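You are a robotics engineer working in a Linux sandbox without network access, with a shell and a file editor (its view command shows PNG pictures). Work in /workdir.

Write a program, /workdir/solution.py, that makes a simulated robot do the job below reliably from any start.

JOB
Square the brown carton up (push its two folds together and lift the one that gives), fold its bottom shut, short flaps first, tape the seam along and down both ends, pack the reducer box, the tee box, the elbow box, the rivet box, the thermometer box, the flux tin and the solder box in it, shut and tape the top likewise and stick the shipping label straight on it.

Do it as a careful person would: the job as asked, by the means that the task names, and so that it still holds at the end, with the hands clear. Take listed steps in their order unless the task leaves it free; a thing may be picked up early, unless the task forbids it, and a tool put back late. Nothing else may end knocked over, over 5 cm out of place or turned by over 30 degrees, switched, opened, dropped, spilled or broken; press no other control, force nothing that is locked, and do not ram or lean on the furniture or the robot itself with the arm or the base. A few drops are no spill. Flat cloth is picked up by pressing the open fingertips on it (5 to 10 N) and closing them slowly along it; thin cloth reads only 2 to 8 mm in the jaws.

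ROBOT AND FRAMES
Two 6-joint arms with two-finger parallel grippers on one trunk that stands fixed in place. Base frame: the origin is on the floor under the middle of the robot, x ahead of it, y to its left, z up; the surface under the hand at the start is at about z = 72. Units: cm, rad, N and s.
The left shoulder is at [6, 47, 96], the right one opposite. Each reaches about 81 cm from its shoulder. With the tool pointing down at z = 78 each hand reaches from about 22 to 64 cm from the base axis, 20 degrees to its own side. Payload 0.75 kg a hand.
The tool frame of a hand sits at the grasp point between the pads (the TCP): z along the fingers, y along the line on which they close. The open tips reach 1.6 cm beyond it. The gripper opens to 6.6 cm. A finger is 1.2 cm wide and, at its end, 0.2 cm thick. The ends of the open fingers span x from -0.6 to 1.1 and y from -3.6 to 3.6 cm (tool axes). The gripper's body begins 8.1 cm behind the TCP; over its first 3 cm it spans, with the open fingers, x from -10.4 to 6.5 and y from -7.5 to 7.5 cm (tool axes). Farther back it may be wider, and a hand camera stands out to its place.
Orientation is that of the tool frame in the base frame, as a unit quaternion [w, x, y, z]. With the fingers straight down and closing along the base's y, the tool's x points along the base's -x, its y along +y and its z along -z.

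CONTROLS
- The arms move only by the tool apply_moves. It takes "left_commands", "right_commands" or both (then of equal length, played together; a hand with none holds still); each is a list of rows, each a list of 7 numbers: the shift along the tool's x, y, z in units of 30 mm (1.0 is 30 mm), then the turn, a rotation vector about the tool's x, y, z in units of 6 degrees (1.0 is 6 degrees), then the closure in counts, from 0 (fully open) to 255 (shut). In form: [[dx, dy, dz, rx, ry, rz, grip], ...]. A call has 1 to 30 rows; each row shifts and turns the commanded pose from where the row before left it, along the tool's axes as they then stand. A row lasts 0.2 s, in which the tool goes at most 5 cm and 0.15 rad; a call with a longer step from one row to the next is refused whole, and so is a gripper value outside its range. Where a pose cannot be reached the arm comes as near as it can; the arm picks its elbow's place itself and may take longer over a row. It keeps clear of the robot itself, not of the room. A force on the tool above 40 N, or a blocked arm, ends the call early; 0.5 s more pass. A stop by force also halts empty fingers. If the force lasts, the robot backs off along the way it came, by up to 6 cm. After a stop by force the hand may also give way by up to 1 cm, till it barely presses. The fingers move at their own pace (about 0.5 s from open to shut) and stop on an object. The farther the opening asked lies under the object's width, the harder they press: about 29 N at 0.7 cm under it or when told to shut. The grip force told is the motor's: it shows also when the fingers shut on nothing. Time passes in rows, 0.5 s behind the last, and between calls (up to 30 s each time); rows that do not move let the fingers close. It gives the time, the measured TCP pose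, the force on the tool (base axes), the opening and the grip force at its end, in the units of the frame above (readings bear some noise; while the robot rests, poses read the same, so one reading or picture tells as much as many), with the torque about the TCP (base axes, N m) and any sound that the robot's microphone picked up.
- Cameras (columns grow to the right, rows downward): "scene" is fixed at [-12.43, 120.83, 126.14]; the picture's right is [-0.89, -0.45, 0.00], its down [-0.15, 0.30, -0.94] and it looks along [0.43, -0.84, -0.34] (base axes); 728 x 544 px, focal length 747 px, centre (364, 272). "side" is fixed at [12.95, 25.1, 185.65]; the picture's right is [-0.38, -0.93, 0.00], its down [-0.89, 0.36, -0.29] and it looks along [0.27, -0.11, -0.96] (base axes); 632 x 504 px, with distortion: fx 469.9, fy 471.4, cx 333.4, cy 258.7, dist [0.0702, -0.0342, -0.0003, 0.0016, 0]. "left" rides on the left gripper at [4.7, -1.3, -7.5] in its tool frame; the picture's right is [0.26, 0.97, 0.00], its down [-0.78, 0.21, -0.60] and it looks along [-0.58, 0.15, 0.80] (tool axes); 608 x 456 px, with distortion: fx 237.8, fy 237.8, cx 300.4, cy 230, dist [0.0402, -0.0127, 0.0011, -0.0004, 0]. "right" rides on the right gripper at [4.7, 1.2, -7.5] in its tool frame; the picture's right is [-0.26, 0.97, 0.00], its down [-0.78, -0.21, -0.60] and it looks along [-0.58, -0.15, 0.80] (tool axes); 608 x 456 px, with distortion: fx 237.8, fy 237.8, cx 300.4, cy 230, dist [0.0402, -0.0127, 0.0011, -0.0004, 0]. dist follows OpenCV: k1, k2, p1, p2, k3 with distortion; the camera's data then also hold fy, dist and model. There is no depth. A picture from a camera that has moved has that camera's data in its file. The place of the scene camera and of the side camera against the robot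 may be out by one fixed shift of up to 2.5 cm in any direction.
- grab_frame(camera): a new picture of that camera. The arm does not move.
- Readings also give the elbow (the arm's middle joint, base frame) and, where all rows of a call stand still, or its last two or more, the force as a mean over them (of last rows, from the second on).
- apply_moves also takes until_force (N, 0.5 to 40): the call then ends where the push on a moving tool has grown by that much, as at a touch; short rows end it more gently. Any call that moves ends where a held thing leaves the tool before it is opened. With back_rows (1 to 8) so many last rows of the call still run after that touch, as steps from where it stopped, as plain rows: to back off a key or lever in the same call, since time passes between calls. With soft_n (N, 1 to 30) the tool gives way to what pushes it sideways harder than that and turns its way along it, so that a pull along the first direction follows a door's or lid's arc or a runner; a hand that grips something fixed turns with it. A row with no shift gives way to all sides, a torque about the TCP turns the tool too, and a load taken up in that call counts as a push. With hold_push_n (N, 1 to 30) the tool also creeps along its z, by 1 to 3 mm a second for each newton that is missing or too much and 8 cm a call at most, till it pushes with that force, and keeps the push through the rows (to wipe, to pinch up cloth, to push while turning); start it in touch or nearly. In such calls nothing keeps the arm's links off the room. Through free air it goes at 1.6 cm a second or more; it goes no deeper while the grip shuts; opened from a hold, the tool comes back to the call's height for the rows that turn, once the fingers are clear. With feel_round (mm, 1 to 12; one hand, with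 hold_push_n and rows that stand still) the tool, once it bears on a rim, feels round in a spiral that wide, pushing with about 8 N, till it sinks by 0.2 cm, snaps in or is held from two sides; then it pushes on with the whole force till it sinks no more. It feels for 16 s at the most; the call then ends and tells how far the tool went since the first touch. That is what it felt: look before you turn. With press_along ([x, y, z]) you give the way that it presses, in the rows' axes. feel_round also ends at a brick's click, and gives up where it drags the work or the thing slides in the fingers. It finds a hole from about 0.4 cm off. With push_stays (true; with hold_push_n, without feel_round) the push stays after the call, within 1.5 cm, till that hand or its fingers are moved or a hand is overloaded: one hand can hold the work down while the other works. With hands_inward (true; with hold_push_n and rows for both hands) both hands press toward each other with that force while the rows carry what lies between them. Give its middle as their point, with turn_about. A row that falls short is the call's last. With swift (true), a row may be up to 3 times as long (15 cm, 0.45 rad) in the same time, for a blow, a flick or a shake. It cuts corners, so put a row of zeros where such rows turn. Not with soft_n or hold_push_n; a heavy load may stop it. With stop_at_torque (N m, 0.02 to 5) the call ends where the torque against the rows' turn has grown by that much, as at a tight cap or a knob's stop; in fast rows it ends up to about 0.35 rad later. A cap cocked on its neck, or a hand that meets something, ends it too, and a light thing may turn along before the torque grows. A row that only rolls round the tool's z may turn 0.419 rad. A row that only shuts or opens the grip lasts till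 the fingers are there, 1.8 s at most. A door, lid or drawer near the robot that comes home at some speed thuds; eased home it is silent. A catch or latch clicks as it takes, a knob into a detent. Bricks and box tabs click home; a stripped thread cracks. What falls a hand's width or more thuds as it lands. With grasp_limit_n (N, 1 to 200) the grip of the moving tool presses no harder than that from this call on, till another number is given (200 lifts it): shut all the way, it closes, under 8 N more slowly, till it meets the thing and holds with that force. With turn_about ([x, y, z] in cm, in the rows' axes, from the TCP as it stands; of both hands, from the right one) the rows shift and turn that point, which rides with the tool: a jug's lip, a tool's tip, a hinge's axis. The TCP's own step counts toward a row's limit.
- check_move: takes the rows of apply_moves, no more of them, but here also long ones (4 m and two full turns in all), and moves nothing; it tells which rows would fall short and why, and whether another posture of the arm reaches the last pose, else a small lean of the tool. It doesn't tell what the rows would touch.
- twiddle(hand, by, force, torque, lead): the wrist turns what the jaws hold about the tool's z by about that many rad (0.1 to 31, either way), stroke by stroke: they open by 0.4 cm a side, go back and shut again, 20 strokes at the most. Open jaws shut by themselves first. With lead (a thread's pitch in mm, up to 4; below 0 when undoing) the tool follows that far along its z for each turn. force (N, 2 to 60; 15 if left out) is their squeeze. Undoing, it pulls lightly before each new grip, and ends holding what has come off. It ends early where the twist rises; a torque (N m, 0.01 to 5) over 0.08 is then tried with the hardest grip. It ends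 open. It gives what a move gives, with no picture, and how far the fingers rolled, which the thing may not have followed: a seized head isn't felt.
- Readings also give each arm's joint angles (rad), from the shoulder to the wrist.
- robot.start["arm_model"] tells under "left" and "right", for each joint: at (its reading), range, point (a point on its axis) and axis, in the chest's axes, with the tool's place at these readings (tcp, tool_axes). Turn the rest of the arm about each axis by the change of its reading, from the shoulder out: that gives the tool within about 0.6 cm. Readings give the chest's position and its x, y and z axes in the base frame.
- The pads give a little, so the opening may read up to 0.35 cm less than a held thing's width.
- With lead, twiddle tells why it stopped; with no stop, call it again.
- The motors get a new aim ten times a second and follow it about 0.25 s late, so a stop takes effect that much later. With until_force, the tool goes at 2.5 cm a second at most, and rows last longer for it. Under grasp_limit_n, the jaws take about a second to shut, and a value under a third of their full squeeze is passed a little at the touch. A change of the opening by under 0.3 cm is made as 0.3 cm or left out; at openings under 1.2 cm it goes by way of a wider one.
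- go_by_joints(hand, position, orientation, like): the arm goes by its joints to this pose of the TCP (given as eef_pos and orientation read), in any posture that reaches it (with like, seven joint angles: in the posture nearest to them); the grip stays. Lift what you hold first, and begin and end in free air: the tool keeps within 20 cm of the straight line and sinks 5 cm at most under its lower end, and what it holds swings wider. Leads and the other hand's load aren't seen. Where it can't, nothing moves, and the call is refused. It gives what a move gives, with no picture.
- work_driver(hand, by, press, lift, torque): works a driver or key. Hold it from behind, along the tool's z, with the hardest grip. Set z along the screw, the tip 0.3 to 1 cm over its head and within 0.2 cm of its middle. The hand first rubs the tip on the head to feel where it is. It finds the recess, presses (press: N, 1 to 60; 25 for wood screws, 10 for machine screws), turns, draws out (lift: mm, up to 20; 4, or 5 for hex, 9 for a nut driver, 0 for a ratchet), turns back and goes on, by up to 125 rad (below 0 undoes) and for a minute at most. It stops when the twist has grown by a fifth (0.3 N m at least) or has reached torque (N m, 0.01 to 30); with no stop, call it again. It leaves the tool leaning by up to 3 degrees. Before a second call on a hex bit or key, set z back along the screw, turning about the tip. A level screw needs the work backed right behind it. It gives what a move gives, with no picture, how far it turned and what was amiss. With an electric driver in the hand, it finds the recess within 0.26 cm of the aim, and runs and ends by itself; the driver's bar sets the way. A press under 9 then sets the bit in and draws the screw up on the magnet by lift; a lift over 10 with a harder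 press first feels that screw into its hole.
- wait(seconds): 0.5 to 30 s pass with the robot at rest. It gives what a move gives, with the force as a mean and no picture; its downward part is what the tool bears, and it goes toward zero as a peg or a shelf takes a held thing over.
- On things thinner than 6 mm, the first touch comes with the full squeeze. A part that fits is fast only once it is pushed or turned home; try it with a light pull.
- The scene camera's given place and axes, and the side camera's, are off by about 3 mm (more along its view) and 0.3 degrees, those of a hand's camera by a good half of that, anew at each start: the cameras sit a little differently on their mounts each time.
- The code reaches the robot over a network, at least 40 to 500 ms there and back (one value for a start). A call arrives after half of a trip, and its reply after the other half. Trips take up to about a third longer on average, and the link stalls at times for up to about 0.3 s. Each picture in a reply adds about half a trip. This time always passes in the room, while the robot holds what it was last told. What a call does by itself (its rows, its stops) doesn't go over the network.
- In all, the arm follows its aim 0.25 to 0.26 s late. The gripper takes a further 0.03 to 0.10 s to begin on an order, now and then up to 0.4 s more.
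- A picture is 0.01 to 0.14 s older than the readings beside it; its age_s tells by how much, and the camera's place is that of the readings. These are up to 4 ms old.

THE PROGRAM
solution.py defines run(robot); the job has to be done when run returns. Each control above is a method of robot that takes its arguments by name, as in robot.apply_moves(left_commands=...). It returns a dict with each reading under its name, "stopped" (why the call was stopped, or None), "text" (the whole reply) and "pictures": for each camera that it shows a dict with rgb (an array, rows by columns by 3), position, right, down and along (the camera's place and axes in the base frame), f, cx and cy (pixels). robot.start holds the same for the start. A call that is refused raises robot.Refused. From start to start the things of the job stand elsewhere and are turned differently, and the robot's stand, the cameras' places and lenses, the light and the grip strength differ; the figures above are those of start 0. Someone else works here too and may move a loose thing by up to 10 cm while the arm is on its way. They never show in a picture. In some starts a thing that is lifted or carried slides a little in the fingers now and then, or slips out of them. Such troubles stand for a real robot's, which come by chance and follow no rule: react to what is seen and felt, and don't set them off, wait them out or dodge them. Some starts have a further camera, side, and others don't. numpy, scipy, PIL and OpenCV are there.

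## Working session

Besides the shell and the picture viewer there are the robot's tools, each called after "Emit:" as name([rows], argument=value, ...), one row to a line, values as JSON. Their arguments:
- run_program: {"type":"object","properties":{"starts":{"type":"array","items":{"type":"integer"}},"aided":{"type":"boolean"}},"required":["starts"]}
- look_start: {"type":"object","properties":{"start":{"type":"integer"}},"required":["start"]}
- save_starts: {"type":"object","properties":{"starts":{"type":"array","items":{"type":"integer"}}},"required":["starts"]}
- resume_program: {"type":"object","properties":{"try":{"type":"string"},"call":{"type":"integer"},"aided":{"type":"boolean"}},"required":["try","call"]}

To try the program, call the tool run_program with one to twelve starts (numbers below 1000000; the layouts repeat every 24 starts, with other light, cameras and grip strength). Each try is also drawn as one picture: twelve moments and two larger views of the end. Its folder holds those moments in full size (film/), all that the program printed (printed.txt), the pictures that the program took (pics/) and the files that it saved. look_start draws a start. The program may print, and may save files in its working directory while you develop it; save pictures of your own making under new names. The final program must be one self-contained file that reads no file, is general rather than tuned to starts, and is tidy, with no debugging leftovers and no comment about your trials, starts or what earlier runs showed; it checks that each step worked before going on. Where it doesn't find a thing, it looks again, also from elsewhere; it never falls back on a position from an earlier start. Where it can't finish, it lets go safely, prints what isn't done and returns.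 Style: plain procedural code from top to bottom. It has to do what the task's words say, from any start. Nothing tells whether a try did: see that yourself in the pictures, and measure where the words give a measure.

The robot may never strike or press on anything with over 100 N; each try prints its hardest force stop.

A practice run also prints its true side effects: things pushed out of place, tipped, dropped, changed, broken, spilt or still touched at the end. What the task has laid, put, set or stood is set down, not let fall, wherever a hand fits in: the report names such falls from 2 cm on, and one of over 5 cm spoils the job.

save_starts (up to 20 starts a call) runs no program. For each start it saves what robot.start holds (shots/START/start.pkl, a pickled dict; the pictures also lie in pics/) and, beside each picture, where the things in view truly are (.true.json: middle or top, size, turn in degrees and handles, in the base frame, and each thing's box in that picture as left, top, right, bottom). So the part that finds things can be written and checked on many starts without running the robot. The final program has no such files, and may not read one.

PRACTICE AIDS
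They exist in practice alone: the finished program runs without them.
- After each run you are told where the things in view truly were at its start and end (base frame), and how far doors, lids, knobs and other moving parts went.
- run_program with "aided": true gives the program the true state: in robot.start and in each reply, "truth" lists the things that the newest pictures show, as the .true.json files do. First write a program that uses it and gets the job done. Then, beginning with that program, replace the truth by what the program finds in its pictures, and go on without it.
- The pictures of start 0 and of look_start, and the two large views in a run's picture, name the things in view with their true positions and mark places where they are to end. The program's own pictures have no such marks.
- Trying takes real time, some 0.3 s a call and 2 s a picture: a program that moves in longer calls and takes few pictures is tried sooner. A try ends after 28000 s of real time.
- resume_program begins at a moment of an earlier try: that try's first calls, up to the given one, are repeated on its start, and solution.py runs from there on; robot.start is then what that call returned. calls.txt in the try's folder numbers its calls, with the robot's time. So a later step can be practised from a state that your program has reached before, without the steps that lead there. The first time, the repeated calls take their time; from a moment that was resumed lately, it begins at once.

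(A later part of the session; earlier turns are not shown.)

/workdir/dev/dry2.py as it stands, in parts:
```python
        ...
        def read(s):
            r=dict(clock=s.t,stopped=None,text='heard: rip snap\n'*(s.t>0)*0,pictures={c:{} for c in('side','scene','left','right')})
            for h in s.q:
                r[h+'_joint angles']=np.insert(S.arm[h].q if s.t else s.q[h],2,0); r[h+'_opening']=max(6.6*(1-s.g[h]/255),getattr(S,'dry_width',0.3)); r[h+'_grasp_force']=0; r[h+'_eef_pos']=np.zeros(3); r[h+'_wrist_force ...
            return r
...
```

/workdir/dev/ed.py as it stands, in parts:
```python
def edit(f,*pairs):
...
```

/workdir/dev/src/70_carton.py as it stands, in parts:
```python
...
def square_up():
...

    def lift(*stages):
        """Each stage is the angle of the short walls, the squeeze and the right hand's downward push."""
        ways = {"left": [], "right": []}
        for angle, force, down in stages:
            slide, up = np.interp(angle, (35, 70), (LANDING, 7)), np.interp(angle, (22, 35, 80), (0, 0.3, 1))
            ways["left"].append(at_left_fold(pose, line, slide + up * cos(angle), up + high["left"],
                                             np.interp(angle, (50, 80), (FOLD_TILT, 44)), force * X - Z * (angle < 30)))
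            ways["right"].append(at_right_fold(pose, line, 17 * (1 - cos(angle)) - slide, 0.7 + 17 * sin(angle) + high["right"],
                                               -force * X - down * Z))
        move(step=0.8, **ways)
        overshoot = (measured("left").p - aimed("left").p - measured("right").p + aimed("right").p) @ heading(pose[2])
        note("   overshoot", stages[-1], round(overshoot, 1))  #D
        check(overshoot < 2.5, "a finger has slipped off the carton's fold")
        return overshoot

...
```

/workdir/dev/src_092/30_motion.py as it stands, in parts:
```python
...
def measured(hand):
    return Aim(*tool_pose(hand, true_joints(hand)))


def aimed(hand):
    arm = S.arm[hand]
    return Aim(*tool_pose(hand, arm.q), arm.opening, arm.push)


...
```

```bash
cd /workdir/dev && cat > /tmp/e1.py <<'E'
exec(open('ed.py').read())
edit('70', '''    def lift(*stages):
''', '''    def above_aim(hand):
        return measured(hand).p[2] - aimed(hand).p[2]

    def lift(*stages):
''')
E
python3 /tmp/e1.py; cd /workdir; python3 dev/build.py 2; sed -n 48,66p dev/src/70_carton.py; cd dev; OMP_NUM_THREADS=1 K="TROUBLE LIMIT ==" timeout 500 python3 dry2.py 22 2>&1 | tail -5; cd ..; python3 dev/build.py 2
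```

```text
2503 lines
    pose = S.things["carton"]
    poses = np.vstack([pose, grid(np.arange(39, 48), pose[1] + span(8, 0.5), -90 + span(8, 4))])
    lines = (-4.0, -3.0, -1.5)
    costs = np.array([squaring_costs(poses, line) + 0.02 * line for line in lines])
    best = poses[costs.min(0).argmin()]
    note("   squaring", pose, costs[:, 0], "best", best, costs.min().round(2))  #D
    return best, costs[:, 0].min() > costs.min() + 0.6, lines[costs[:, 0].argmin()]


def drag_flat_carton(goal):
    """Slides the flat carton to a pose under the fingertips of both hands."""
    start, sprung = S.things["carton"], S.sizes["carton"][2]

    def press(hand, share, height, force=0):
        top = TABLE + (0.7 + 0.1 * sprung if hand == "left" else 1.3 + 0.4 * sprung)
        points = [placed((15 * MIRROR[hand], 0, top + height), start + s * (goal - start)) for s in (share, 0, 1)]
        way = (points[2] - points[1]) / (norm(points[2] - points[1]) + 1) * (0 < share)
        return tips_at(points[0], leaning(40 * MIRROR[hand], 10), 0, force * (0.4 * way - Z))

The carton is packed, taped and labelled.
== 22 time 90 cpu 5
2503 lines
```

Emit:
run_program(starts=[46,70,94,55,47,32,39,44], aided=true)

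```text
start 46: the program ran to its end; ended at 142 s after 66 calls; force stops 0; side effects: none; picture: runs/093_start46/film.png
truly, at the start (base frame, cm): brown carton middle [48.0, 5.2, 72.2], turned -126.0 degrees; reducer box middle [39.0, 27.8, 75.2], turned 129.0 degrees; brown carton inside top [44.4, 7.8, 80.8], turned -126.0 degrees; tee box middle [32.7, 36.1, 74.8], turned 124.0 degrees; elbow box middle [45.2, 32.5, 74.6], turned 128.0 degrees; rivet box middle [38.9, 40.8, 74.5], turned 131.0 degrees; thermometer box middle [51.4, 37.2, 74.7], turned 125.0 degrees; flux tin middle [45.1, 45.5, 74.6], turned 127.0 degrees; solder box middle [57.6, 42.0, 75.0], turned 130.0 degrees; shipping label middle [54.4, -49.3, 80.7], turned -84.0 degrees; brown carton back bottom flap middle [30.4, -2.9, 73.2], turned to 0.0 degrees (shut 90.0, open 0.0); brown carton right bottom flap middle [28.6, -6.0, 72.5], turned to -0.0 degrees (shut 90.0, open 0.0); brown carton back wall middle [37.9, -8.5, 73.2], turned to 178.0 degrees (shut 90.0, open 0.0); brown carton front bottom flap middle [40.5, 10.8, 72.2], turned to 0.0 degrees (shut 90.0, open 0.0); brown carton left bottom flap middle [42.9, 13.3, 72.9], turned to 0.0 degrees (shut 90.0, open 0.0); brown carton back top flap middle [45.5, -14.1, 73.2], turned to 0.0 degrees (shut 90.0, open 0.0)
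truly, at the end (base frame, cm): reducer box middle [38.9, 27.9, 75.2], turned 129.0 degrees; tee box middle [32.7, 36.2, 74.8], turned 124.0 degrees; elbow box middle [45.2, 32.6, 74.6], turned 128.0 degrees; rivet box middle [38.9, 40.9, 74.5], turned 131.0 degrees; thermometer box middle [51.4, 37.3, 74.7], turned 125.0 degrees; flux tin middle [45.1, 45.6, 74.6], turned 127.0 degrees; solder box middle [57.6, 41.9, 75.0], turned 130.0 degrees; shipping label middle [54.4, -49.3, 80.7], turned -84.0 degrees; brown carton back wall middle [41.4, -3.2, 89.6], turned to 93.6 degrees (shut 90.0, open 0.0); brown carton left bottom flap middle [34.0, 6.0, 80.8], turned to 54.3 degrees (shut 90.0, open 0.0); brown carton left wall middle [41.2, 9.5, 80.9], turned to 86.4 degrees (shut 90.0, open 0.0); brown carton back bottom flap middle [32.0, -3.3, 89.6], turned to 0.1 degrees (shut 90.0, open 0.0); brown carton back top flap middle [50.8, -3.1, 89.5], turned to 0.1 degrees (shut 90.0, open 0.0); brown carton left top flap middle [50.2, 9.6, 80.8], turned to -0.3 degrees (shut 90.0, open 0.0); brown carton right bottom flap middle [32.4, -14.9, 81.0], turned to 0.0 degrees (shut 90.0, open 0.0); brown carton front bottom flap middle [31.8, -2.2, 72.2], turned to -1.3 degrees (shut 90.0, open 0.0)
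truly, parts that move: brown carton back bottom flap turns from 90 (shut) to 0 (open) degrees: 0 at the start, 0 to 0.1 on the way, 0.1 at the end; brown carton right bottom flap turns from 90 (shut) to 0 (open) degrees: -0 at the start, -0 to -0 on the way, 0 at the end; brown carton back wall turns from 90 (shut) to 0 (open) degrees: 178 at the start, 90.6 to 178 on the way, 93.6 at the end; brown carton front bottom flap turns from 90 (shut) to 0 (open) degrees: 0 at the start, -1.3 to 0.3 on the way, -1.3 at the end; brown carton left bottom flap turns from 90 (shut) to 0 (open) degrees: 0 at the start, 0 to 106.5 on the way, 54.3 at the end; brown carton back top flap turns from 90 (shut) to 0 (open) degrees: 0 at the start, 0 to 0.1 on the way, 0.1 at the end; brown carton right top flap turns from 90 (shut) to 0 (open) degrees: -0 at the start, -0 to -0 on the way, -0 at the end; brown carton right wall turns from 90 (shut) to 0 (open) degrees: 2 at the start, 2 to 89.4 on the way, 86.4 at the end
The carton is packed, taped and labelled.

start 70: the program ran to its end; ended at 143 s after 64 calls; force stops 0; side effects: none; picture: runs/093_start70/film.png
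truly, at the start (base frame, cm): brown carton middle [48.0, 5.2, 72.2], turned -126.0 degrees; reducer box middle [39.0, 27.8, 75.2], turned 129.0 degrees; brown carton inside top [44.4, 7.8, 80.8], turned -126.0 degrees; tee box middle [32.7, 36.1, 74.8], turned 124.0 degrees; elbow box middle [45.2, 32.5, 74.6], turned 128.0 degrees; rivet box middle [38.9, 40.8, 74.5], turned 131.0 degrees; thermometer box middle [51.5, 37.2, 74.7], turned 125.0 degrees; flux tin middle [45.2, 45.5, 74.6], turned 127.0 degrees; solder box middle [57.7, 41.9, 75.0], turned 130.0 degrees; shipping label middle [54.4, -49.3, 80.7], turned -84.0 degrees; brown carton back bottom flap middle [30.4, -2.9, 73.2], turned to 0.0 degrees (shut 90.0, open 0.0); order board middle [45.2, 39.0, 72.6], turned 127.0 degrees; brown carton back wall middle [37.9, -8.5, 73.2], turned to 178.0 degrees (shut 90.0, open 0.0); brown carton right bottom flap middle [28.6, -6.0, 72.5], turned to -0.0 degrees (shut 90.0, open 0.0); brown carton right wall middle [35.8, -11.4, 72.5], turned to 2.0 degrees (shut 90.0, open 0.0); brown carton front bottom flap middle [40.5, 10.7, 72.2], turned to 0.0 degrees (shut 90.0, open 0.0)
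truly, at the end (base frame, cm): brown carton middle [41.3, -4.7, 72.2], turned -90.0 degrees; reducer box middle [38.7, 28.0, 75.2], turned 129.0 degrees; tee box middle [32.5, 36.4, 74.8], turned 124.0 degrees; elbow box middle [45.0, 32.7, 74.6], turned 128.0 degrees; rivet box middle [38.8, 41.0, 74.5], turned 131.0 degrees; thermometer box middle [51.2, 37.3, 74.7], turned 125.0 degrees; flux tin middle [45.1, 45.6, 74.6], turned 126.0 degrees; solder box middle [57.5, 41.9, 75.0], turned 129.0 degrees; shipping label middle [54.4, -49.3, 80.7], turned -84.0 degrees; brown carton back wall middle [41.5, -5.7, 89.6], turned to 93.7 degrees (shut 90.0, open 0.0); brown carton left bottom flap middle [34.2, 3.5, 80.8], turned to 54.0 degrees (shut 90.0, open 0.0); brown carton back bottom flap middle [32.1, -5.8, 89.7], turned to 0.1 degrees (shut 90.0, open 0.0); brown carton left wall middle [41.4, 7.0, 80.9], turned to 86.3 degrees (shut 90.0, open 0.0); brown carton back top flap middle [50.9, -5.7, 89.5], turned to 0.1 degrees (shut 90.0, open 0.0); brown carton right wall middle [41.4, -17.4, 80.9], turned to 86.3 degrees (shut 90.0, open 0.0); brown carton right bottom flap middle [32.4, -17.4, 81.0], turned to -0.0 degrees (shut 90.0, open 0.0)
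truly, parts that move: brown carton back bottom flap turns from 90 (shut) to 0 (open) degrees: 0 at the start, 0 to 0.1 on the way, 0.1 at the end; brown carton back wall turns from 90 (shut) to 0 (open) degrees: 178 at the start, 92.1 to 178 on the way, 93.7 at the end; brown carton right bottom flap turns from 90 (shut) to 0 (open) degrees: -0 at the start, -0 to -0 on the way, -0 at the end; brown carton right wall turns from 90 (shut) to 0 (open) degrees: 2 at the start, 2 to 87.9 on the way, 86.3 at the end; brown carton front bottom flap turns from 90 (shut) to 0 (open) degrees: 0 at the start, 0 to 0.1 on the way, 0.1 at the end; brown carton left bottom flap turns from 90 (shut) to 0 (open) degrees: 0 at the start, 0 to 106.3 on the way, 54 at the end; brown carton back top flap turns from 90 (shut) to 0 (open) degrees: 0 at the start, 0 to 0.1 on the way, 0.1 at the end; brown carton right top flap turns from 90 (shut) to 0 (open) degrees: -0 at the start, -0 to 0.5 on the way, 0.5 at the end
The carton is packed, taped and labelled.

start 94: the program ran to its end; ended at 155 s after 66 calls; force stops 0; side effects: none; picture: runs/093_start94/film.png
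truly, at the start (base frame, cm): brown carton middle [48.0, 5.2, 72.2], turned -126.0 degrees; reducer box middle [39.0, 27.8, 75.2], turned 129.0 degrees; brown carton inside top [44.4, 7.8, 80.8], turned -126.0 degrees; tee box middle [32.7, 36.1, 74.8], turned 124.0 degrees; elbow box middle [45.2, 32.5, 74.6], turned 128.0 degrees; rivet box middle [38.9, 40.8, 74.5], turned 131.0 degrees; thermometer box middle [51.4, 37.2, 74.7], turned 125.0 degrees; flux tin middle [45.1, 45.5, 74.6], turned 127.0 degrees; solder box middle [57.6, 42.0, 75.0], turned 130.0 degrees; shipping label middle [54.4, -49.3, 80.7], turned -84.0 degrees; brown carton back bottom flap middle [30.4, -2.9, 73.2], turned to 0.0 degrees (shut 90.0, open 0.0); brown carton back wall middle [37.9, -8.5, 73.2], turned to 178.0 degrees (shut 90.0, open 0.0); brown carton right bottom flap middle [28.6, -6.0, 72.5], turned to -0.0 degrees (shut 90.0, open 0.0); brown carton back top flap middle [45.5, -14.1, 73.2], turned to 0.0 degrees (shut 90.0, open 0.0); brown carton front bottom flap middle [40.5, 10.8, 72.2], turned to 0.0 degrees (shut 90.0, open 0.0); order board middle [45.2, 39.0, 72.6], turned 127.0 degrees
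truly, at the end (base frame, cm): brown carton middle [40.9, -1.5, 72.2], turned -87.0 degrees; reducer box middle [38.8, 28.0, 75.2], turned 129.0 degrees; tee box middle [32.6, 36.3, 74.8], turned 124.0 degrees; elbow box middle [45.0, 32.6, 74.6], turned 128.0 degrees; rivet box middle [38.8, 41.0, 74.5], turned 131.0 degrees; thermometer box middle [51.3, 37.3, 74.7], turned 125.0 degrees; flux tin middle [45.1, 45.6, 74.6], turned 127.0 degrees; solder box middle [57.5, 41.9, 75.0], turned 130.0 degrees; shipping label middle [54.4, -49.3, 80.7], turned -84.0 degrees; brown carton back wall middle [41.2, -2.6, 89.6], turned to 93.6 degrees (shut 90.0, open 0.0); brown carton left bottom flap middle [33.4, 6.2, 80.8], turned to 54.9 degrees (shut 90.0, open 0.0); brown carton back bottom flap middle [31.8, -3.1, 89.7], turned to 0.0 degrees (shut 90.0, open 0.0); brown carton left wall middle [40.3, 10.1, 80.9], turned to 86.4 degrees (shut 90.0, open 0.0); brown carton back top flap middle [50.5, -2.0, 89.5], turned to 0.0 degrees (shut 90.0, open 0.0); brown carton right bottom flap middle [32.8, -14.7, 81.0], turned to 0.1 degrees (shut 90.0, open 0.0); brown carton left top flap middle [49.3, 10.7, 80.8], turned to -0.4 degrees (shut 90.0, open 0.0)
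truly, parts that move: brown carton back bottom flap turns from 90 (shut) to 0 (open) degrees: 0 at the start, 0 to 0 on the way, 0 at the end; brown carton back wall turns from 90 (shut) to 0 (open) degrees: 178 at the start, 91.3 to 178 on the way, 93.6 at the end; brown carton right bottom flap turns from 90 (shut) to 0 (open) degrees: -0 at the start, -0 to 0.1 on the way, 0.1 at the end; brown carton back top flap turns from 90 (shut) to 0 (open) degrees: 0 at the start, 0 to 0 on the way, 0 at the end; brown carton front bottom flap turns from 90 (shut) to 0 (open) degrees: 0 at the start, 0 to 0.4 on the way, 0.4 at the end; brown carton left bottom flap turns from 90 (shut) to 0 (open) degrees: 0 at the start, 0 to 106.6 on the way, 54.9 at the end; brown carton right top flap turns from 90 (shut) to 0 (open) degrees: -0 at the start, -0 to -0 on the way, -0 at the end; brown carton right wall turns from 90 (shut) to 0 (open) degrees: 2 at the start, 2 to 88.7 on the way, 86.4 at the end
The carton is packed, taped and labelled.

start 55: the program ran to its end; ended at 113 s after 55 calls; force stops 0; side effects: none; picture: runs/093_start55/film.png
truly, at the start (base frame, cm): brown carton middle [38.5, 9.0, 72.2], turned -90.0 degrees; reducer box middle [50.5, 46.5, 75.2], turned -71.0 degrees; brown carton inside top [34.0, 9.0, 80.8], turned -90.0 degrees; tee box middle [53.6, 36.6, 74.8], turned -76.0 degrees; elbow box middle [43.1, 44.1, 74.6], turned -72.0 degrees; rivet box middle [46.2, 34.2, 74.5], turned -69.0 degrees; thermometer box middle [35.6, 41.8, 74.7], turned -75.0 degrees; flux tin middle [38.7, 31.9, 74.6], turned -73.0 degrees; solder box middle [28.2, 39.4, 75.0], turned -70.0 degrees; shipping label middle [49.0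, -44.0, 80.7], turned -90.0 degrees; brown carton back bottom flap middle [29.1, -8.0, 73.2], turned to 0.0 degrees (shut 90.0, open 0.0); order board middle [40.9, 38.0, 72.6], turned -73.0 degrees; brown carton front bottom flap middle [29.1, 9.0, 72.2], turned to 0.0 degrees (shut 90.0, open 0.0); brown carton left bottom flap middle [29.5, 12.5, 72.9], turned to 0.0 degrees (shut 90.0, open 0.0); brown carton back wall middle [38.5, -8.0, 73.2], turned to 178.0 degrees (shut 90.0, open 0.0); brown carton left wall middle [38.5, 12.5, 72.9], turned to 2.0 degrees (shut 90.0, open 0.0)
truly, at the end (base frame, cm): brown carton middle [39.1, 3.0, 72.2], turned -90.0 degrees; reducer box middle [50.5, 46.5, 75.2], turned -71.0 degrees; tee box middle [53.6, 36.6, 74.8], turned -76.0 degrees; elbow box middle [43.1, 44.1, 74.6], turned -72.0 degrees; rivet box middle [46.2, 34.2, 74.5], turned -69.0 degrees; thermometer box middle [35.6, 41.8, 74.7], turned -75.0 degrees; flux tin middle [38.7, 31.9, 74.6], turned -73.0 degrees; solder box middle [28.2, 39.4, 75.0], turned -70.0 degrees; shipping label middle [49.0, -44.0, 80.7], turned -90.0 degrees; brown carton back wall middle [39.3, 1.9, 89.6], turned to 93.6 degrees (shut 90.0, open 0.0); brown carton left bottom flap middle [32.1, 11.2, 80.8], turned to 54.5 degrees (shut 90.0, open 0.0); brown carton back bottom flap middle [29.9, 2.0, 89.7], turned to 0.1 degrees (shut 90.0, open 0.0); brown carton left wall middle [39.3, 14.6, 80.9], turned to 86.4 degrees (shut 90.0, open 0.0); brown carton back top flap middle [48.7, 1.9, 89.5], turned to 0.1 degrees (shut 90.0, open 0.0); brown carton right bottom flap middle [30.2, -9.7, 81.0], turned to 0.0 degrees (shut 90.0, open 0.0); brown carton left top flap middle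 [48.3, 14.6, 80.8], turned to -0.3 degrees (shut 90.0, open 0.0)
truly, parts that move: brown carton back bottom flap turns from 90 (shut) to 0 (open) degrees: 0 at the start, 0 to 0.1 on the way, 0.1 at the end; brown carton front bottom flap turns from 90 (shut) to 0 (open) degrees: 0 at the start, 0 to 0.1 on the way, 0.1 at the end; brown carton left bottom flap turns from 90 (shut) to 0 (open) degrees: 0 at the start, 0 to 106.8 on the way, 54.5 at the end; brown carton back wall turns from 90 (shut) to 0 (open) degrees: 178 at the start, 91.5 to 178 on the way, 93.6 at the end; brown carton left wall turns from 90 (shut) to 0 (open) degrees: 2 at the start, 2 to 88.5 on the way, 86.4 at the end; brown carton left top flap turns from 90 (shut) to 0 (open) degrees: 0 at the start, -0.3 to 0 on the way, -0.3 at the end; brown carton right bottom flap turns from 90 (shut) to 0 (open) degrees: -0 at the start, -0 to -0 on the way, 0 at the end; brown carton back top flap turns from 90 (shut) to 0 (open) degrees: 0 at the start, 0 to 0.1 on the way, 0.1 at the end
The carton is packed, taped and labelled.

start 47: the program ran to its end; ended at 135 s after 58 calls; force stops 0; side effects: none; picture: runs/093_start47/film.png
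truly, at the start (base frame, cm): brown carton middle [35.5, 17.5, 72.2], turned -88.0 degrees; reducer box middle [50.9, 60.4, 75.2], turned -54.0 degrees; brown carton inside top [31.0, 17.4, 80.8], turned -88.0 degrees; tee box middle [56.7, 51.8, 74.8], turned -59.0 degrees; elbow box middle [44.4, 56.1, 74.6], turned -55.0 degrees; rivet box middle [50.2, 47.5, 74.5], turned -52.0 degrees; thermometer box middle [38.0, 51.7, 74.7], turned -58.0 degrees; flux tin middle [43.8, 43.1, 74.6], turned -56.0 degrees; solder box middle [31.5, 47.4, 75.0], turned -53.0 degrees; shipping label middle [54.2, -34.0, 80.7], turned -92.0 degrees; brown carton back bottom flap middle [26.8, 0.2, 73.2], turned to 0.0 degrees (shut 90.0, open 0.0); brown carton back wall middle [36.2, 0.6, 73.2], turned to 178.0 degrees (shut 90.0, open 0.0); brown carton back top flap middle [45.6, 0.9, 73.2], turned to 0.0 degrees (shut 90.0, open 0.0); brown carton front bottom flap middle [26.1, 17.2, 72.2], turned to 0.0 degrees (shut 90.0, open 0.0); brown carton left bottom flap middle [26.4, 20.7, 72.9], turned to 0.0 degrees (shut 90.0, open 0.0); order board middle [44.1, 49.6, 72.6], turned -56.0 degrees
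truly, at the end (base frame, cm): brown carton middle [39.3, 12.8, 72.2], turned -86.0 degrees; reducer box middle [50.9, 60.4, 75.2], turned -54.0 degrees; tee box middle [56.7, 51.8, 74.8], turned -59.0 degrees; elbow box middle [44.4, 56.1, 74.6], turned -55.0 degrees; rivet box middle [50.2, 47.5, 74.5], turned -52.0 degrees; thermometer box middle [38.0, 51.7, 74.7], turned -58.0 degrees; flux tin middle [43.8, 43.1, 74.6], turned -56.0 degrees; solder box middle [31.5, 47.4, 75.0], turned -53.0 degrees; shipping label middle [54.2, -34.0, 80.7], turned -92.0 degrees; brown carton back wall middle [39.6, 11.7, 89.6], turned to 93.7 degrees (shut 90.0, open 0.0); brown carton back bottom flap middle [30.3, 11.1, 89.7], turned to 0.0 degrees (shut 90.0, open 0.0); brown carton left bottom flap middle [31.8, 20.4, 80.8], turned to 55.2 degrees (shut 90.0, open 0.0); brown carton left wall middle [38.6, 24.4, 80.9], turned to 86.3 degrees (shut 90.0, open 0.0); brown carton back top flap middle [49.0, 12.4, 89.5], turned to 0.0 degrees (shut 90.0, open 0.0); brown carton right bottom flap middle [31.4, -0.5, 81.0], turned to 0.0 degrees (shut 90.0, open 0.0); brown carton left top flap middle [47.6, 25.1, 80.8], turned to -0.4 degrees (shut 90.0, open 0.0)
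truly, parts that move: brown carton back bottom flap turns from 90 (shut) to 0 (open) degrees: 0 at the start, 0 to 0 on the way, 0 at the end; brown carton back wall turns from 90 (shut) to 0 (open) degrees: 178 at the start, 89.5 to 178 on the way, 93.7 at the end; brown carton back top flap turns from 90 (shut) to 0 (open) degrees: 0 at the start, 0 to 0 on the way, 0 at the end; brown carton front bottom flap turns from 90 (shut) to 0 (open) degrees: 0 at the start, 0 to 0.5 on the way, 0.5 at the end; brown carton left bottom flap turns from 90 (shut) to 0 (open) degrees: 0 at the start, 0 to 107.4 on the way, 55.2 at the end; brown carton left wall turns from 90 (shut) to 0 (open) degrees: 2 at the start, 2 to 90.5 on the way, 86.3 at the end; brown carton left top flap turns from 90 (shut) to 0 (open) degrees: 0 at the start, -0.4 to 0 on the way, -0.4 at the end; brown carton front top flap turns from 90 (shut) to 0 (open) degrees: 0 at the start, 0 to 0 on the way, 0 at the end
The carton is packed, taped and labelled.

start 32: the program ran to its end; ended at 130 s after 55 calls; force stops 0; side effects: none; picture: runs/093_start32/film.png
truly, at the start (base frame, cm): brown carton middle [45.4, 2.7, 72.2], turned -90.0 degrees; reducer box middle [32.1, 45.3, 75.2], turned 9.0 degrees; brown carton inside top [41.0, 2.7, 80.8], turned -90.0 degrees; tee box middle [42.4, 46.7, 74.8], turned 4.0 degrees; elbow box middle [33.1, 37.6, 74.6], turned 8.0 degrees; rivet box middle [43.5, 39.0, 74.5], turned 11.0 degrees; thermometer box middle [34.2, 29.9, 74.7], turned 5.0 degrees; flux tin middle [44.5, 31.2, 74.6], turned 7.0 degrees; solder box middle [35.2, 22.1, 75.0], turned 10.0 degrees; shipping label middle [54.9, -49.4, 80.7], turned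 -80.0 degrees; order board middle [38.8, 34.4, 72.6], turned 7.0 degrees; brown carton front bottom flap middle [36.1, 2.7, 72.2], turned to 0.0 degrees (shut 90.0, open 0.0); brown carton left bottom flap middle [36.4, 6.2, 72.9], turned to 0.0 degrees (shut 90.0, open 0.0); brown carton back bottom flap middle [36.1, -14.3, 73.2], turned to 0.0 degrees (shut 90.0, open 0.0); carton leaflet middle [71.7, 20.6, 85.3], turned -88.0 degrees; brown carton left wall middle [45.4, 6.2, 72.9], turned to 2.0 degrees (shut 90.0, open 0.0)
truly, at the end (base frame, cm): brown carton middle [45.8, -2.7, 72.2], turned -90.0 degrees; reducer box middle [32.1, 45.3, 75.2], turned 9.0 degrees; tee box middle [42.4, 46.7, 74.8], turned 4.0 degrees; elbow box middle [33.1, 37.6, 74.6], turned 8.0 degrees; rivet box middle [43.5, 39.0, 74.5], turned 11.0 degrees; thermometer box middle [34.2, 29.9, 74.7], turned 5.0 degrees; flux tin middle [44.5, 31.2, 74.6], turned 7.0 degrees; solder box middle [35.2, 22.1, 75.0], turned 10.0 degrees; shipping label middle [54.9, -49.4, 80.7], turned -80.0 degrees; brown carton back wall middle [46.0, -3.8, 89.6], turned to 93.6 degrees (shut 90.0, open 0.0); brown carton left bottom flap middle [38.8, 5.5, 80.8], turned to 54.8 degrees (shut 90.0, open 0.0); brown carton back bottom flap middle [36.6, -3.7, 89.7], turned to 0.1 degrees (shut 90.0, open 0.0); brown carton left wall middle [46.0, 8.9, 80.9], turned to 86.4 degrees (shut 90.0, open 0.0); brown carton back top flap middle [55.4, -3.8, 89.5], turned to 0.1 degrees (shut 90.0, open 0.0); brown carton right wall middle [45.8, -15.4, 80.9], turned to 86.4 degrees (shut 90.0, open 0.0); brown carton left top flap middle [55.0, 8.9, 80.8], turned to -0.4 degrees (shut 90.0, open 0.0)
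truly, parts that move: brown carton front bottom flap turns from 90 (shut) to 0 (open) degrees: 0 at the start, 0 to 0.3 on the way, 0.3 at the end; brown carton left bottom flap turns from 90 (shut) to 0 (open) degrees: 0 at the start, 0 to 105.1 on the way, 54.8 at the end; brown carton back bottom flap turns from 90 (shut) to 0 (open) degrees: 0 at the start, 0 to 0.1 on the way, 0.1 at the end; brown carton left wall turns from 90 (shut) to 0 (open) degrees: 2 at the start, 2 to 88.8 on the way, 86.4 at the end; brown carton back wall turns from 90 (shut) to 0 (open) degrees: 178 at the start, 91.2 to 178 on the way, 93.6 at the end; brown carton back top flap turns from 90 (shut) to 0 (open) degrees: 0 at the start, 0 to 0.1 on the way, 0.1 at the end; brown carton right bottom flap turns from 90 (shut) to 0 (open) degrees: -0 at the start, -0 to -0 on the way, 0 at the end; brown carton right wall turns from 90 (shut) to 0 (open) degrees: 2 at the start, 2 to 88.8 on the way, 86.4 at the end
The carton is packed, taped and labelled.

start 39: the program ran to its end; ended at 137 s after 59 calls; force stops 0; side effects: none; picture: runs/093_start39/film.png
truly, at the start (base frame, cm): brown carton middle [45.1, 7.8, 72.2], turned -88.0 degrees; reducer box middle [39.8, 29.0, 75.2], turned 103.0 degrees; brown carton inside top [40.6, 7.7, 80.8], turned -88.0 degrees; tee box middle [37.7, 39.2, 74.8], turned 98.0 degrees; elbow box middle [47.4, 30.5, 74.6], turned 102.0 degrees; rivet box middle [45.4, 40.7, 74.5], turned 105.0 degrees; thermometer box middle [55.1, 32.1, 74.7], turned 99.0 degrees; flux tin middle [53.0, 42.3, 74.6], turned 101.0 degrees; solder box middle [62.7, 33.6, 75.0], turned 104.0 degrees; shipping label middle [54.9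, -43.6, 80.7], turned -94.0 degrees; brown carton front bottom flap middle [35.7, 7.5, 72.2], turned to 0.0 degrees (shut 90.0, open 0.0); brown carton back bottom flap middle [36.2, -9.4, 73.2], turned to 0.0 degrees (shut 90.0, open 0.0); brown carton left bottom flap middle [36.0, 11.1, 72.9], turned to 0.0 degrees (shut 90.0, open 0.0); brown carton back wall middle [45.6, -9.2, 73.2], turned to 178.0 degrees (shut 90.0, open 0.0); brown carton left wall middle [45.0, 11.3, 72.9], turned to 2.0 degrees (shut 90.0, open 0.0); brown carton front top flap middle [54.5, 8.1, 72.2], turned to 0.0 degrees (shut 90.0, open 0.0)
truly, at the end (base frame, cm): brown carton middle [41.2, 4.3, 72.2], turned -87.0 degrees; reducer box middle [39.8, 29.0, 75.2], turned 103.0 degrees; tee box middle [37.7, 39.2, 74.8], turned 98.0 degrees; elbow box middle [47.4, 30.5, 74.6], turned 102.0 degrees; rivet box middle [45.4, 40.7, 74.5], turned 105.0 degrees; thermometer box middle [55.1, 32.1, 74.7], turned 99.0 degrees; flux tin middle [53.0, 42.3, 74.6], turned 101.0 degrees; solder box middle [62.7, 33.6, 75.0], turned 104.0 degrees; shipping label middle [54.9, -43.6, 80.7], turned -94.0 degrees; brown carton back wall middle [41.4, 3.3, 89.6], turned to 93.4 degrees (shut 90.0, open 0.0); brown carton left bottom flap middle [33.7, 12.0, 80.8], turned to 55.8 degrees (shut 90.0, open 0.0); brown carton back bottom flap middle [32.0, 2.8, 89.6], turned to 0.1 degrees (shut 90.0, open 0.0); brown carton left wall middle [40.6, 16.0, 80.9], turned to 86.6 degrees (shut 90.0, open 0.0); brown carton back top flap middle [50.8, 3.9, 89.5], turned to 0.1 degrees (shut 90.0, open 0.0); brown carton right bottom flap middle [33.0, -8.9, 80.9], turned to 0.0 degrees (shut 90.0, open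 0.0); brown carton left top flap middle [49.6, 16.5, 80.8], turned to -0.3 degrees (shut 90.0, open 0.0)
truly, parts that move: brown carton front bottom flap turns from 90 (shut) to 0 (open) degrees: 0 at the start, 0 to 0.1 on the way, 0.1 at the end; brown carton back bottom flap turns from 90 (shut) to 0 (open) degrees: 0 at the start, 0 to 0.1 on the way, 0.1 at the end; brown carton left bottom flap turns from 90 (shut) to 0 (open) degrees: 0 at the start, 0 to 107.3 on the way, 55.8 at the end; brown carton back wall turns from 90 (shut) to 0 (open) degrees: 178 at the start, 92 to 178 on the way, 93.4 at the end; brown carton left wall turns from 90 (shut) to 0 (open) degrees: 2 at the start, 2 to 88 on the way, 86.6 at the end; brown carton front top flap turns from 90 (shut) to 0 (open) degrees: 0 at the start, 0 to 0 on the way, 0 at the end; brown carton right bottom flap turns from 90 (shut) to 0 (open) degrees: -0 at the start, -0 to -0 on the way, 0 at the end; brown carton right wall turns from 90 (shut) to 0 (open) degrees: 2 at the start, 2 to 88 on the way, 86.6 at the end
The carton is packed, taped and labelled.

start 44: the program ran to its end; ended at 126 s after 60 calls; force stops 0; side effects: none; picture: runs/093_start44/film.png
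truly, at the start (base frame, cm): brown carton middle [37.7, 13.1, 72.2], turned -74.0 degrees; reducer box middle [40.1, 37.7, 75.2], turned -178.0 degrees; brown carton inside top [33.4, 11.9, 80.8], turned -74.0 degrees; tee box middle [29.7, 37.7, 74.8], turned 177.0 degrees; elbow box middle [40.1, 45.5, 74.6], turned -179.0 degrees; rivet box middle [29.7, 45.5, 74.5], turned -176.0 degrees; thermometer box middle [40.1, 53.3, 74.7], turned 178.0 degrees; flux tin middle [29.7, 53.3, 74.6], turned 180.0 degrees; solder box middle [40.2, 61.1, 75.0], turned -177.0 degrees; shipping label middle [55.7, -39.3, 80.7], turned -82.0 degrees; order board middle [34.9, 49.4, 72.6], turned 180.0 degrees; brown carton back bottom flap middle [33.2, -5.8, 73.2], turned to 0.0 degrees (shut 90.0, open 0.0); brown carton front bottom flap middle [28.6, 10.6, 72.2], turned to 0.0 degrees (shut 90.0, open 0.0); brown carton back wall middle [42.3, -3.2, 73.2], turned to 178.0 degrees (shut 90.0, open 0.0); brown carton left bottom flap middle [28.1, 14.1, 72.9], turned to 0.0 degrees (shut 90.0, open 0.0); brown carton left wall middle [36.7, 16.5, 72.9], turned to 2.0 degrees (shut 90.0, open 0.0)
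truly, at the end (base frame, cm): brown carton middle [41.7, 4.0, 72.2], turned -94.0 degrees; reducer box middle [40.1, 37.7, 75.2], turned -178.0 degrees; tee box middle [29.7, 37.7, 74.8], turned 177.0 degrees; elbow box middle [40.1, 45.5, 74.6], turned -179.0 degrees; rivet box middle [29.7, 45.5, 74.5], turned -176.0 degrees; thermometer box middle [40.1, 53.3, 74.7], turned 178.0 degrees; flux tin middle [29.7, 53.3, 74.6], turned 180.0 degrees; solder box middle [40.2, 61.1, 75.0], turned -177.0 degrees; shipping label middle [55.7, -39.3, 80.7], turned -82.0 degrees; brown carton back wall middle [41.8, 3.0, 89.6], turned to 93.7 degrees (shut 90.0, open 0.0); brown carton back bottom flap middle [32.4, 3.6, 89.7], turned to 0.1 degrees (shut 90.0, open 0.0); brown carton left bottom flap middle [35.1, 12.7, 80.8], turned to 53.9 degrees (shut 90.0, open 0.0); brown carton left wall middle [42.5, 15.7, 80.9], turned to 86.3 degrees (shut 90.0, open 0.0); brown carton back top flap middle [51.2, 2.3, 89.5], turned to 0.1 degrees (shut 90.0, open 0.0); brown carton right bottom flap middle [32.0, -8.1, 81.0], turned to 0.0 degrees (shut 90.0, open 0.0); brown carton left top flap middle [51.5, 15.1, 80.8], turned to 0.0 degrees (shut 90.0, open 0.0)
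truly, parts that move: brown carton back bottom flap turns from 90 (shut) to 0 (open) degrees: 0 at the start, 0 to 0.1 on the way, 0.1 at the end; brown carton front bottom flap turns from 90 (shut) to 0 (open) degrees: 0 at the start, 0 to 0.1 on the way, 0.1 at the end; brown carton back wall turns from 90 (shut) to 0 (open) degrees: 178 at the start, 91.2 to 178 on the way, 93.7 at the end; brown carton left bottom flap turns from 90 (shut) to 0 (open) degrees: 0 at the start, 0 to 106.1 on the way, 53.9 at the end; brown carton left wall turns from 90 (shut) to 0 (open) degrees: 2 at the start, 2 to 88.8 on the way, 86.3 at the end; brown carton left top flap turns from 90 (shut) to 0 (open) degrees: 0 at the start, 0 to 0 on the way, 0 at the end; brown carton front top flap turns from 90 (shut) to 0 (open) degrees: 0 at the start, 0 to 0 on the way, 0 at the end; brown carton right bottom flap turns from 90 (shut) to 0 (open) degrees: -0 at the start, -0 to -0 on the way, 0 at the end
The carton is packed, taped and labelled.
```

```bash
cd /workdir/runs; for s in 46 70 94 55 47 32 39 44; do echo "== $s"; grep -B4 "^felt" 093_start$s/log.txt | grep -v "^squar" | tail -3 | cut -c1-200; grep -c TROUBLE 093_start$s/log.txt; grep "THINGS" 093_start$s/log.txt | cut -c1-400; done
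```

```text
== 46
[38 85] square_up:1404 l p[36.7 17 75.6] d[-0.1 -0.2 -0.1] a0 F[-4 3 2] o0.00
[39 86] square_up:1405 l p[36.8 17.2 73.8] d[-0 0.1 0.2] a0 F[-9 9 18] o0.00 r p[39.1 -24.1 74.3] d[-0.2 -0.1 -0.3] a1 F[-2 -2 5] o6.56
felt {'left': 0.20163177127851667, 'right': -0.26397579828899326}
0
[20] THINGS carton[0.6 -0.3 -0.3] order[0.7 -0 0.2] tape[0.4 -0.2 0.1] tape[0.3 -0.1 0 ] label[0.5 -0.1 -0.7] reducer[0.6 -0.1 -0.2] tee[0.6 -0.1 0 ] rivet[0.6 -0.1 0.2] thermometer[0.6 -0.1 0.2] flux[0.6 -0.1 -85 ] solder[0.7 -0.2 -0.4] missing ['elbow box']
[27] THINGS carton[0.5 -1.3 -0.1] order[0.7 -0 0.2] tape[0.4 -0.2 0.1] tape[0.3 -0.1 0 ] label[0.5 -0.1 -0.7] reducer[0.7 -0.2 -0.2] tee[0.6 -0.2 0 ] rivet[0.6 -0.2 0.2] thermometer[0.6 -0.2 0.2] flux[0.6 -0.2 -85 ] solder[0.7 -0.1 -0.4] missing ['elbow box']
[34] THINGS carton[0.5 0.1 -0.9] missing ['elbow box']
== 70
[36 86] square_up:1403 l p[37.2 15.2 75.7] d[0.2 0.1 0 ] a0 F[-3 3 2] o0.00 r p[39.4 -26.1 76.5] d[0.1 -0.1 -0.1] a0 F[1 0 2] o6.60
[37 88] square_up:1405 l p[36.9 15.2 73.7] d[-0.1 0.1 -0 ] a0 F[-8 8 15] o0.00 r p[39.1 -26.1 74.4] d[-0.2 -0 -0.2] a0 F[-2 -1 3] o6.60
felt {'left': 0.03318521680216975, 'right': -0.11787984073691575}
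0
[20] THINGS carton[0.5 -0.1 -0 ] order[0.6 -0 0.2] tape[0.4 -0.2 0.3] tape[0.3 0.1 0 ] label[0.3 0 -0.5] reducer[0.6 -0.1 0.2] tee[0.7 -0.1 -0.4] elbow[0.7 -0.1 0.8] rivet[0.7 -0.1 0.2] thermometer[0.6 -0.1 0.6] flux[0.5 -0.1 65 ] solder[0.5 -0.1 -0.4] missing []
[27] THINGS carton[-2.9 -3.8 33.2] order[0.6 -0 0.2] tape[0.4 -0.2 0.3] tape[0.3 0.1 0 ] label[0.3 0 -0.5] reducer[0.9 -0.3 0.2] tee[0.9 -0.4 -0.4] elbow[0.9 -0.3 0.8] rivet[0.8 -0.3 0.2] thermometer[0.9 -0.2 0.6] flux[0.6 -0.2 66 ] solder[0.7 -0.1 0.6] missing []
[34] THINGS carton[-1.7 -5.5 36.7] missing []
== 94
[38 94] square_up:1404 l p[36.8 17.4 75.7] d[0 -0.2 0 ] a0 F[-1 1 -2] o0.00 r p[39.5 -23.7 76.6] d[0 -0.1 -0 ] a0 F[2 2 2] o6.60
[39 96] square_up:1405 l p[36.8 17.6 73.7] d[-0.1 0 0 ] a0 F[-4 5 9] o0.00 r p[39.2 -23.9 74.4] d[-0.2 -0.3 -0.2] a1 F[-5 -5 8] o6.56
felt {'left': 0.0761355552074889, 'right': -0.1510975939080879}
0
[20] THINGS carton[0.5 -0.3 -0.4] order[0.7 -0.3 0.2] tape[0.3 -0.1 0.2] tape[0.1 0 0 ] label[0.4 -0 -0.2] reducer[0.7 -0.2 0.2] tee[0.7 -0.4 0.8] elbow[0.7 -0.2 0.8] rivet[0.7 -0.3 0.2] thermometer[0.7 -0.3 0.2] flux[0.7 -0.4 -85 ] solder[0.6 -0.4 -0.8] missing []
[27] THINGS carton[0.3 -1.8 -0.8] order[0.7 -0.3 0.2] tape[0.3 -0.1 0.2] tape[0.1 0 0 ] label[0.4 -0 -0.2] reducer[0.9 -0.4 0.2] tee[0.8 -0.6 0.8] elbow[0.9 -0.3 0.8] rivet[0.8 -0.5 0.2] thermometer[0.8 -0.4 0.2] flux[0.7 -0.5 -85 ] solder[0.7 -0.3 -0.8] missing []
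[34] THINGS carton[0.5 -0.2 -0.8] missing []
== 55
[27 53] square_up:1404 r p[37.2 -18.9 76.7] d[0 -0 0.1] a0 F[0 -1 1] o6.59
[28 55] square_up:1405 l p[36 22.4 73.8] d[0.1 0 0.1] a0 F[-6 6 14] o0.00 r p[37.1 -18.9 74.5] d[-0.1 -0.1 -0.1] a1 F[-3 -4 7] o6.56
felt {'left': 0.15127225852110654, 'right': -0.0665650632598556}
0
[20] THINGS carton[0.2 -0.5 -0.3] order[0.5 -0.5 0 ] tape[-0.1 -0.5 -0.2] tape[-0.2 -0.3 -0.4] label[-0.2 -0.5 -0.6] reducer[0.5 -0.7 -0.2] tee[0.5 -0.6 0.8] elbow[0.6 -0.6 0.4] rivet[0.5 -0.6 -0.2] thermometer[0.7 -0.5 -0.2] flux[0.6 -0.5 -65 ] solder[0.4 -0.4 1.2] missing []
[23] THINGS carton[0.1 -0.5 -0.6] order[0.5 -0.5 0 ] tape[-0.1 -0.5 -0.2] tape[-0.2 -0.3 -0.4] label[-0.2 -0.5 -0.6] reducer[0.5 -0.7 -0.2] tee[0.5 -0.6 0.8] elbow[0.6 -0.6 0.4] rivet[0.5 -0.6 -0.2] thermometer[0.7 -0.5 -0.2] flux[0.6 -0.5 -65 ] solder[0.4 -0.4 1.2] missing []
== 47
[30 73] square_up:1404 l p[33.9 32.2 75.7] d[0 0.1 -0 ] a1 F[0 -1 2] o0.00 r p[38.2 -8.8 76.6] d[0 0.1 -0 ] a0 F[-4 -6 2] o6.61
[31 75] square_up:1405 l p[33.6 32.1 73.7] d[-0.2 -0 0 ] a0 F[-7 2 12] o0.00 r p[38.2 -8.7 74.3] d[-0 0.2 -0.3] a1 F[-0 1 4] o6.57
felt {'left': 0.0568630464376156, 'right': -0.22134209933107912}
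0
[20] THINGS carton[0 0.2 0.8] order[-0.2 0.3 0.2] tape[0.3 -0.2 0.8] tape[-0.1 -0.2 0 ] label[0.3 -0.3 0.8] reducer[-0.3 0.2 1.2] tee[-0.2 0.2 -1.8] elbow[-0.2 0.2 0.2] rivet[-0.1 0.2 0.4] thermometer[-0.2 0.2 0.4] flux[-0.2 0.2 -82 ] solder[-0.2 0.1 0.6] missing []
[27] THINGS carton[-0 0 0.7] order[-0.2 0.3 0.2] tape[0.3 -0.2 0.8] tape[-0.1 -0.2 0 ] label[0.3 -0.3 0.8] reducer[-0.3 0.2 1.2] tee[-0.2 0.2 -1.8] elbow[-0.2 0.2 0.2] rivet[-0.1 0.2 0.4] thermometer[-0.2 0.2 0.4] flux[-0.2 0.2 -82 ] solder[-0.2 0.1 0.6] missing []
== 32
[27 65] square_up:1404 l p[42.3 17 75.7] d[0.1 0.1 -0 ] a0 F[-4 3 1] o0.00 r p[43.5 -24.4 76.4] d[-0.1 -0 -0.1] a0 F[4 3 -2] o6.61
[28 67] square_up:1405 l p[42.3 17 73.6] d[0.1 0.1 -0.1] a0 F[-4 5 9] o0.00 r p[43.4 -24.4 74.2] d[-0.2 -0.1 -0.4] a0 F[-2 -1 3] o6.61
felt {'left': -0.06336199057262774, 'right': -0.30430240897849786}
0
[20] THINGS carton[0.6 0.3 -0.1] order[0.5 0.4 0.7] tape[0.6 0.1 -0.4] tape[0.4 0.5 -0.4] label[0.7 0.5 -0.8] reducer[0.5 0.3 -0.2] tee[0.5 0.3 0.8] elbow[0.5 0.3 0.8] rivet[0.5 0.2 0.6] thermometer[0.5 0.2 0.6] flux[0.5 0.3 35 ] solder[0.5 0.4 1.6] missing []
[23] THINGS carton[0.6 0.2 -0.4] order[0.5 0.4 0.7] tape[0.6 0.1 -0.4] tape[0.4 0.5 -0.4] label[0.7 0.5 -0.8] reducer[0.5 0.3 -0.2] tee[0.5 0.3 0.8] elbow[0.5 0.3 0.8] rivet[0.5 0.2 0.6] thermometer[0.5 0.2 0.6] flux[0.5 0.3 35 ] solder[0.5 0.4 1.6] missing []
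== 39
[31 73] square_up:1404 l p[34.6 23.6 75.5] d[-0.2 0 -0.2] a0 F[4 -1 -2] o0.00 r p[39.5 -17.3 76.7] d[0.1 0.1 0.1] a0 F[-2 -3 1] o6.60
[32 75] square_up:1405 l p[34.6 23.5 73.8] d[-0.2 -0.1 0.1] a0 F[-11 8 21] o0.00 r p[39.3 -17.4 74.3] d[-0.1 0.1 -0.3] a0 F[-3 -3 2] o6.60
felt {'left': 0.14576763358481343, 'right': -0.27287023911911207}
0
[20] THINGS carton[-0.3 0.3 -0.5] order[-0 0.3 0.4] tape[-0.1 -0.3 -0.4] tape[-0.2 -0 -0.8] label[0 -0.3 -0.8] reducer[-0.2 0.3 0.2] tee[-0.1 0.2 0.4] elbow[-0.1 0.3 0 ] rivet[-0.1 0.3 0.2] thermometer[-0.2 0.2 0.6] flux[-0.2 0.2 -23 ] solder[-0.1 0.2 0.4] missing []
[27] THINGS carton[-0.2 0.2 0 ] order[-0 0.3 0.4] tape[-0.1 -0.3 -0.4] tape[-0.2 -0 -0.8] label[0 -0.3 -0.8] reducer[-0.2 0.3 0.2] tee[-0.1 0.2 0.4] elbow[-0.1 0.3 0 ] rivet[-0.1 0.3 0.2] thermometer[-0.2 0.2 0.6] flux[-0.2 0.2 -23 ] solder[-0.1 0.2 0.4] missing []
== 44
[30 65] square_up:1404 l p[35.3 24.7 75.6] d[0 0 -0.1] a0 F[0 1 2] o0.00 r p[37.4 -16.6 76.5] d[-0.1 -0.1 -0.1] a0 F[2 1 3] o6.58
[31 67] square_up:1405 l p[35.1 24.6 73.8] d[-0.2 -0 0.1] a0 F[-2 2 3] o0.00 r p[37.2 -16.7 74.3] d[-0.2 -0.1 -0.3] a0 F[-1 -2 4] o6.56
felt {'left': 0.13350252284360237, 'right': -0.24019361843465675}
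0
[20] THINGS carton[-0.3 -0.2 -0.7] order[0.1 -0.3 -0.5] tape[-0.2 -0.5 -0.7] tape[-0.5 0.1 -0.4] label[-0.4 -0.1 -0.7] reducer[0.1 -0.3 -0.4] tee[0.2 -0.2 -1.4] elbow[0.1 -0.4 -0.2] rivet[0.1 -0.3 -1.2] thermometer[0.2 -0.4 -0.4] flux[0.3 -0.3 42 ] solder[0.1 -0.4 -1 ] missing []
[27] THINGS carton[-0.2 -0.2 -0.4] order[0.1 -0.3 -0.5] tape[-0.2 -0.5 -0.7] tape[-0.5 0.1 -0.4] label[-0.4 -0.1 -0.7] reducer[0.1 -0.3 -0.4] tee[0.2 -0.2 -1.4] elbow[0.1 -0.4 -0.2] rivet[0.1 -0.3 -1.2] thermometer[0.2 -0.4 -0.4] flux[0.3 -0.3 42 ] solder[0.1 -0.4 -1 ] missing []
```

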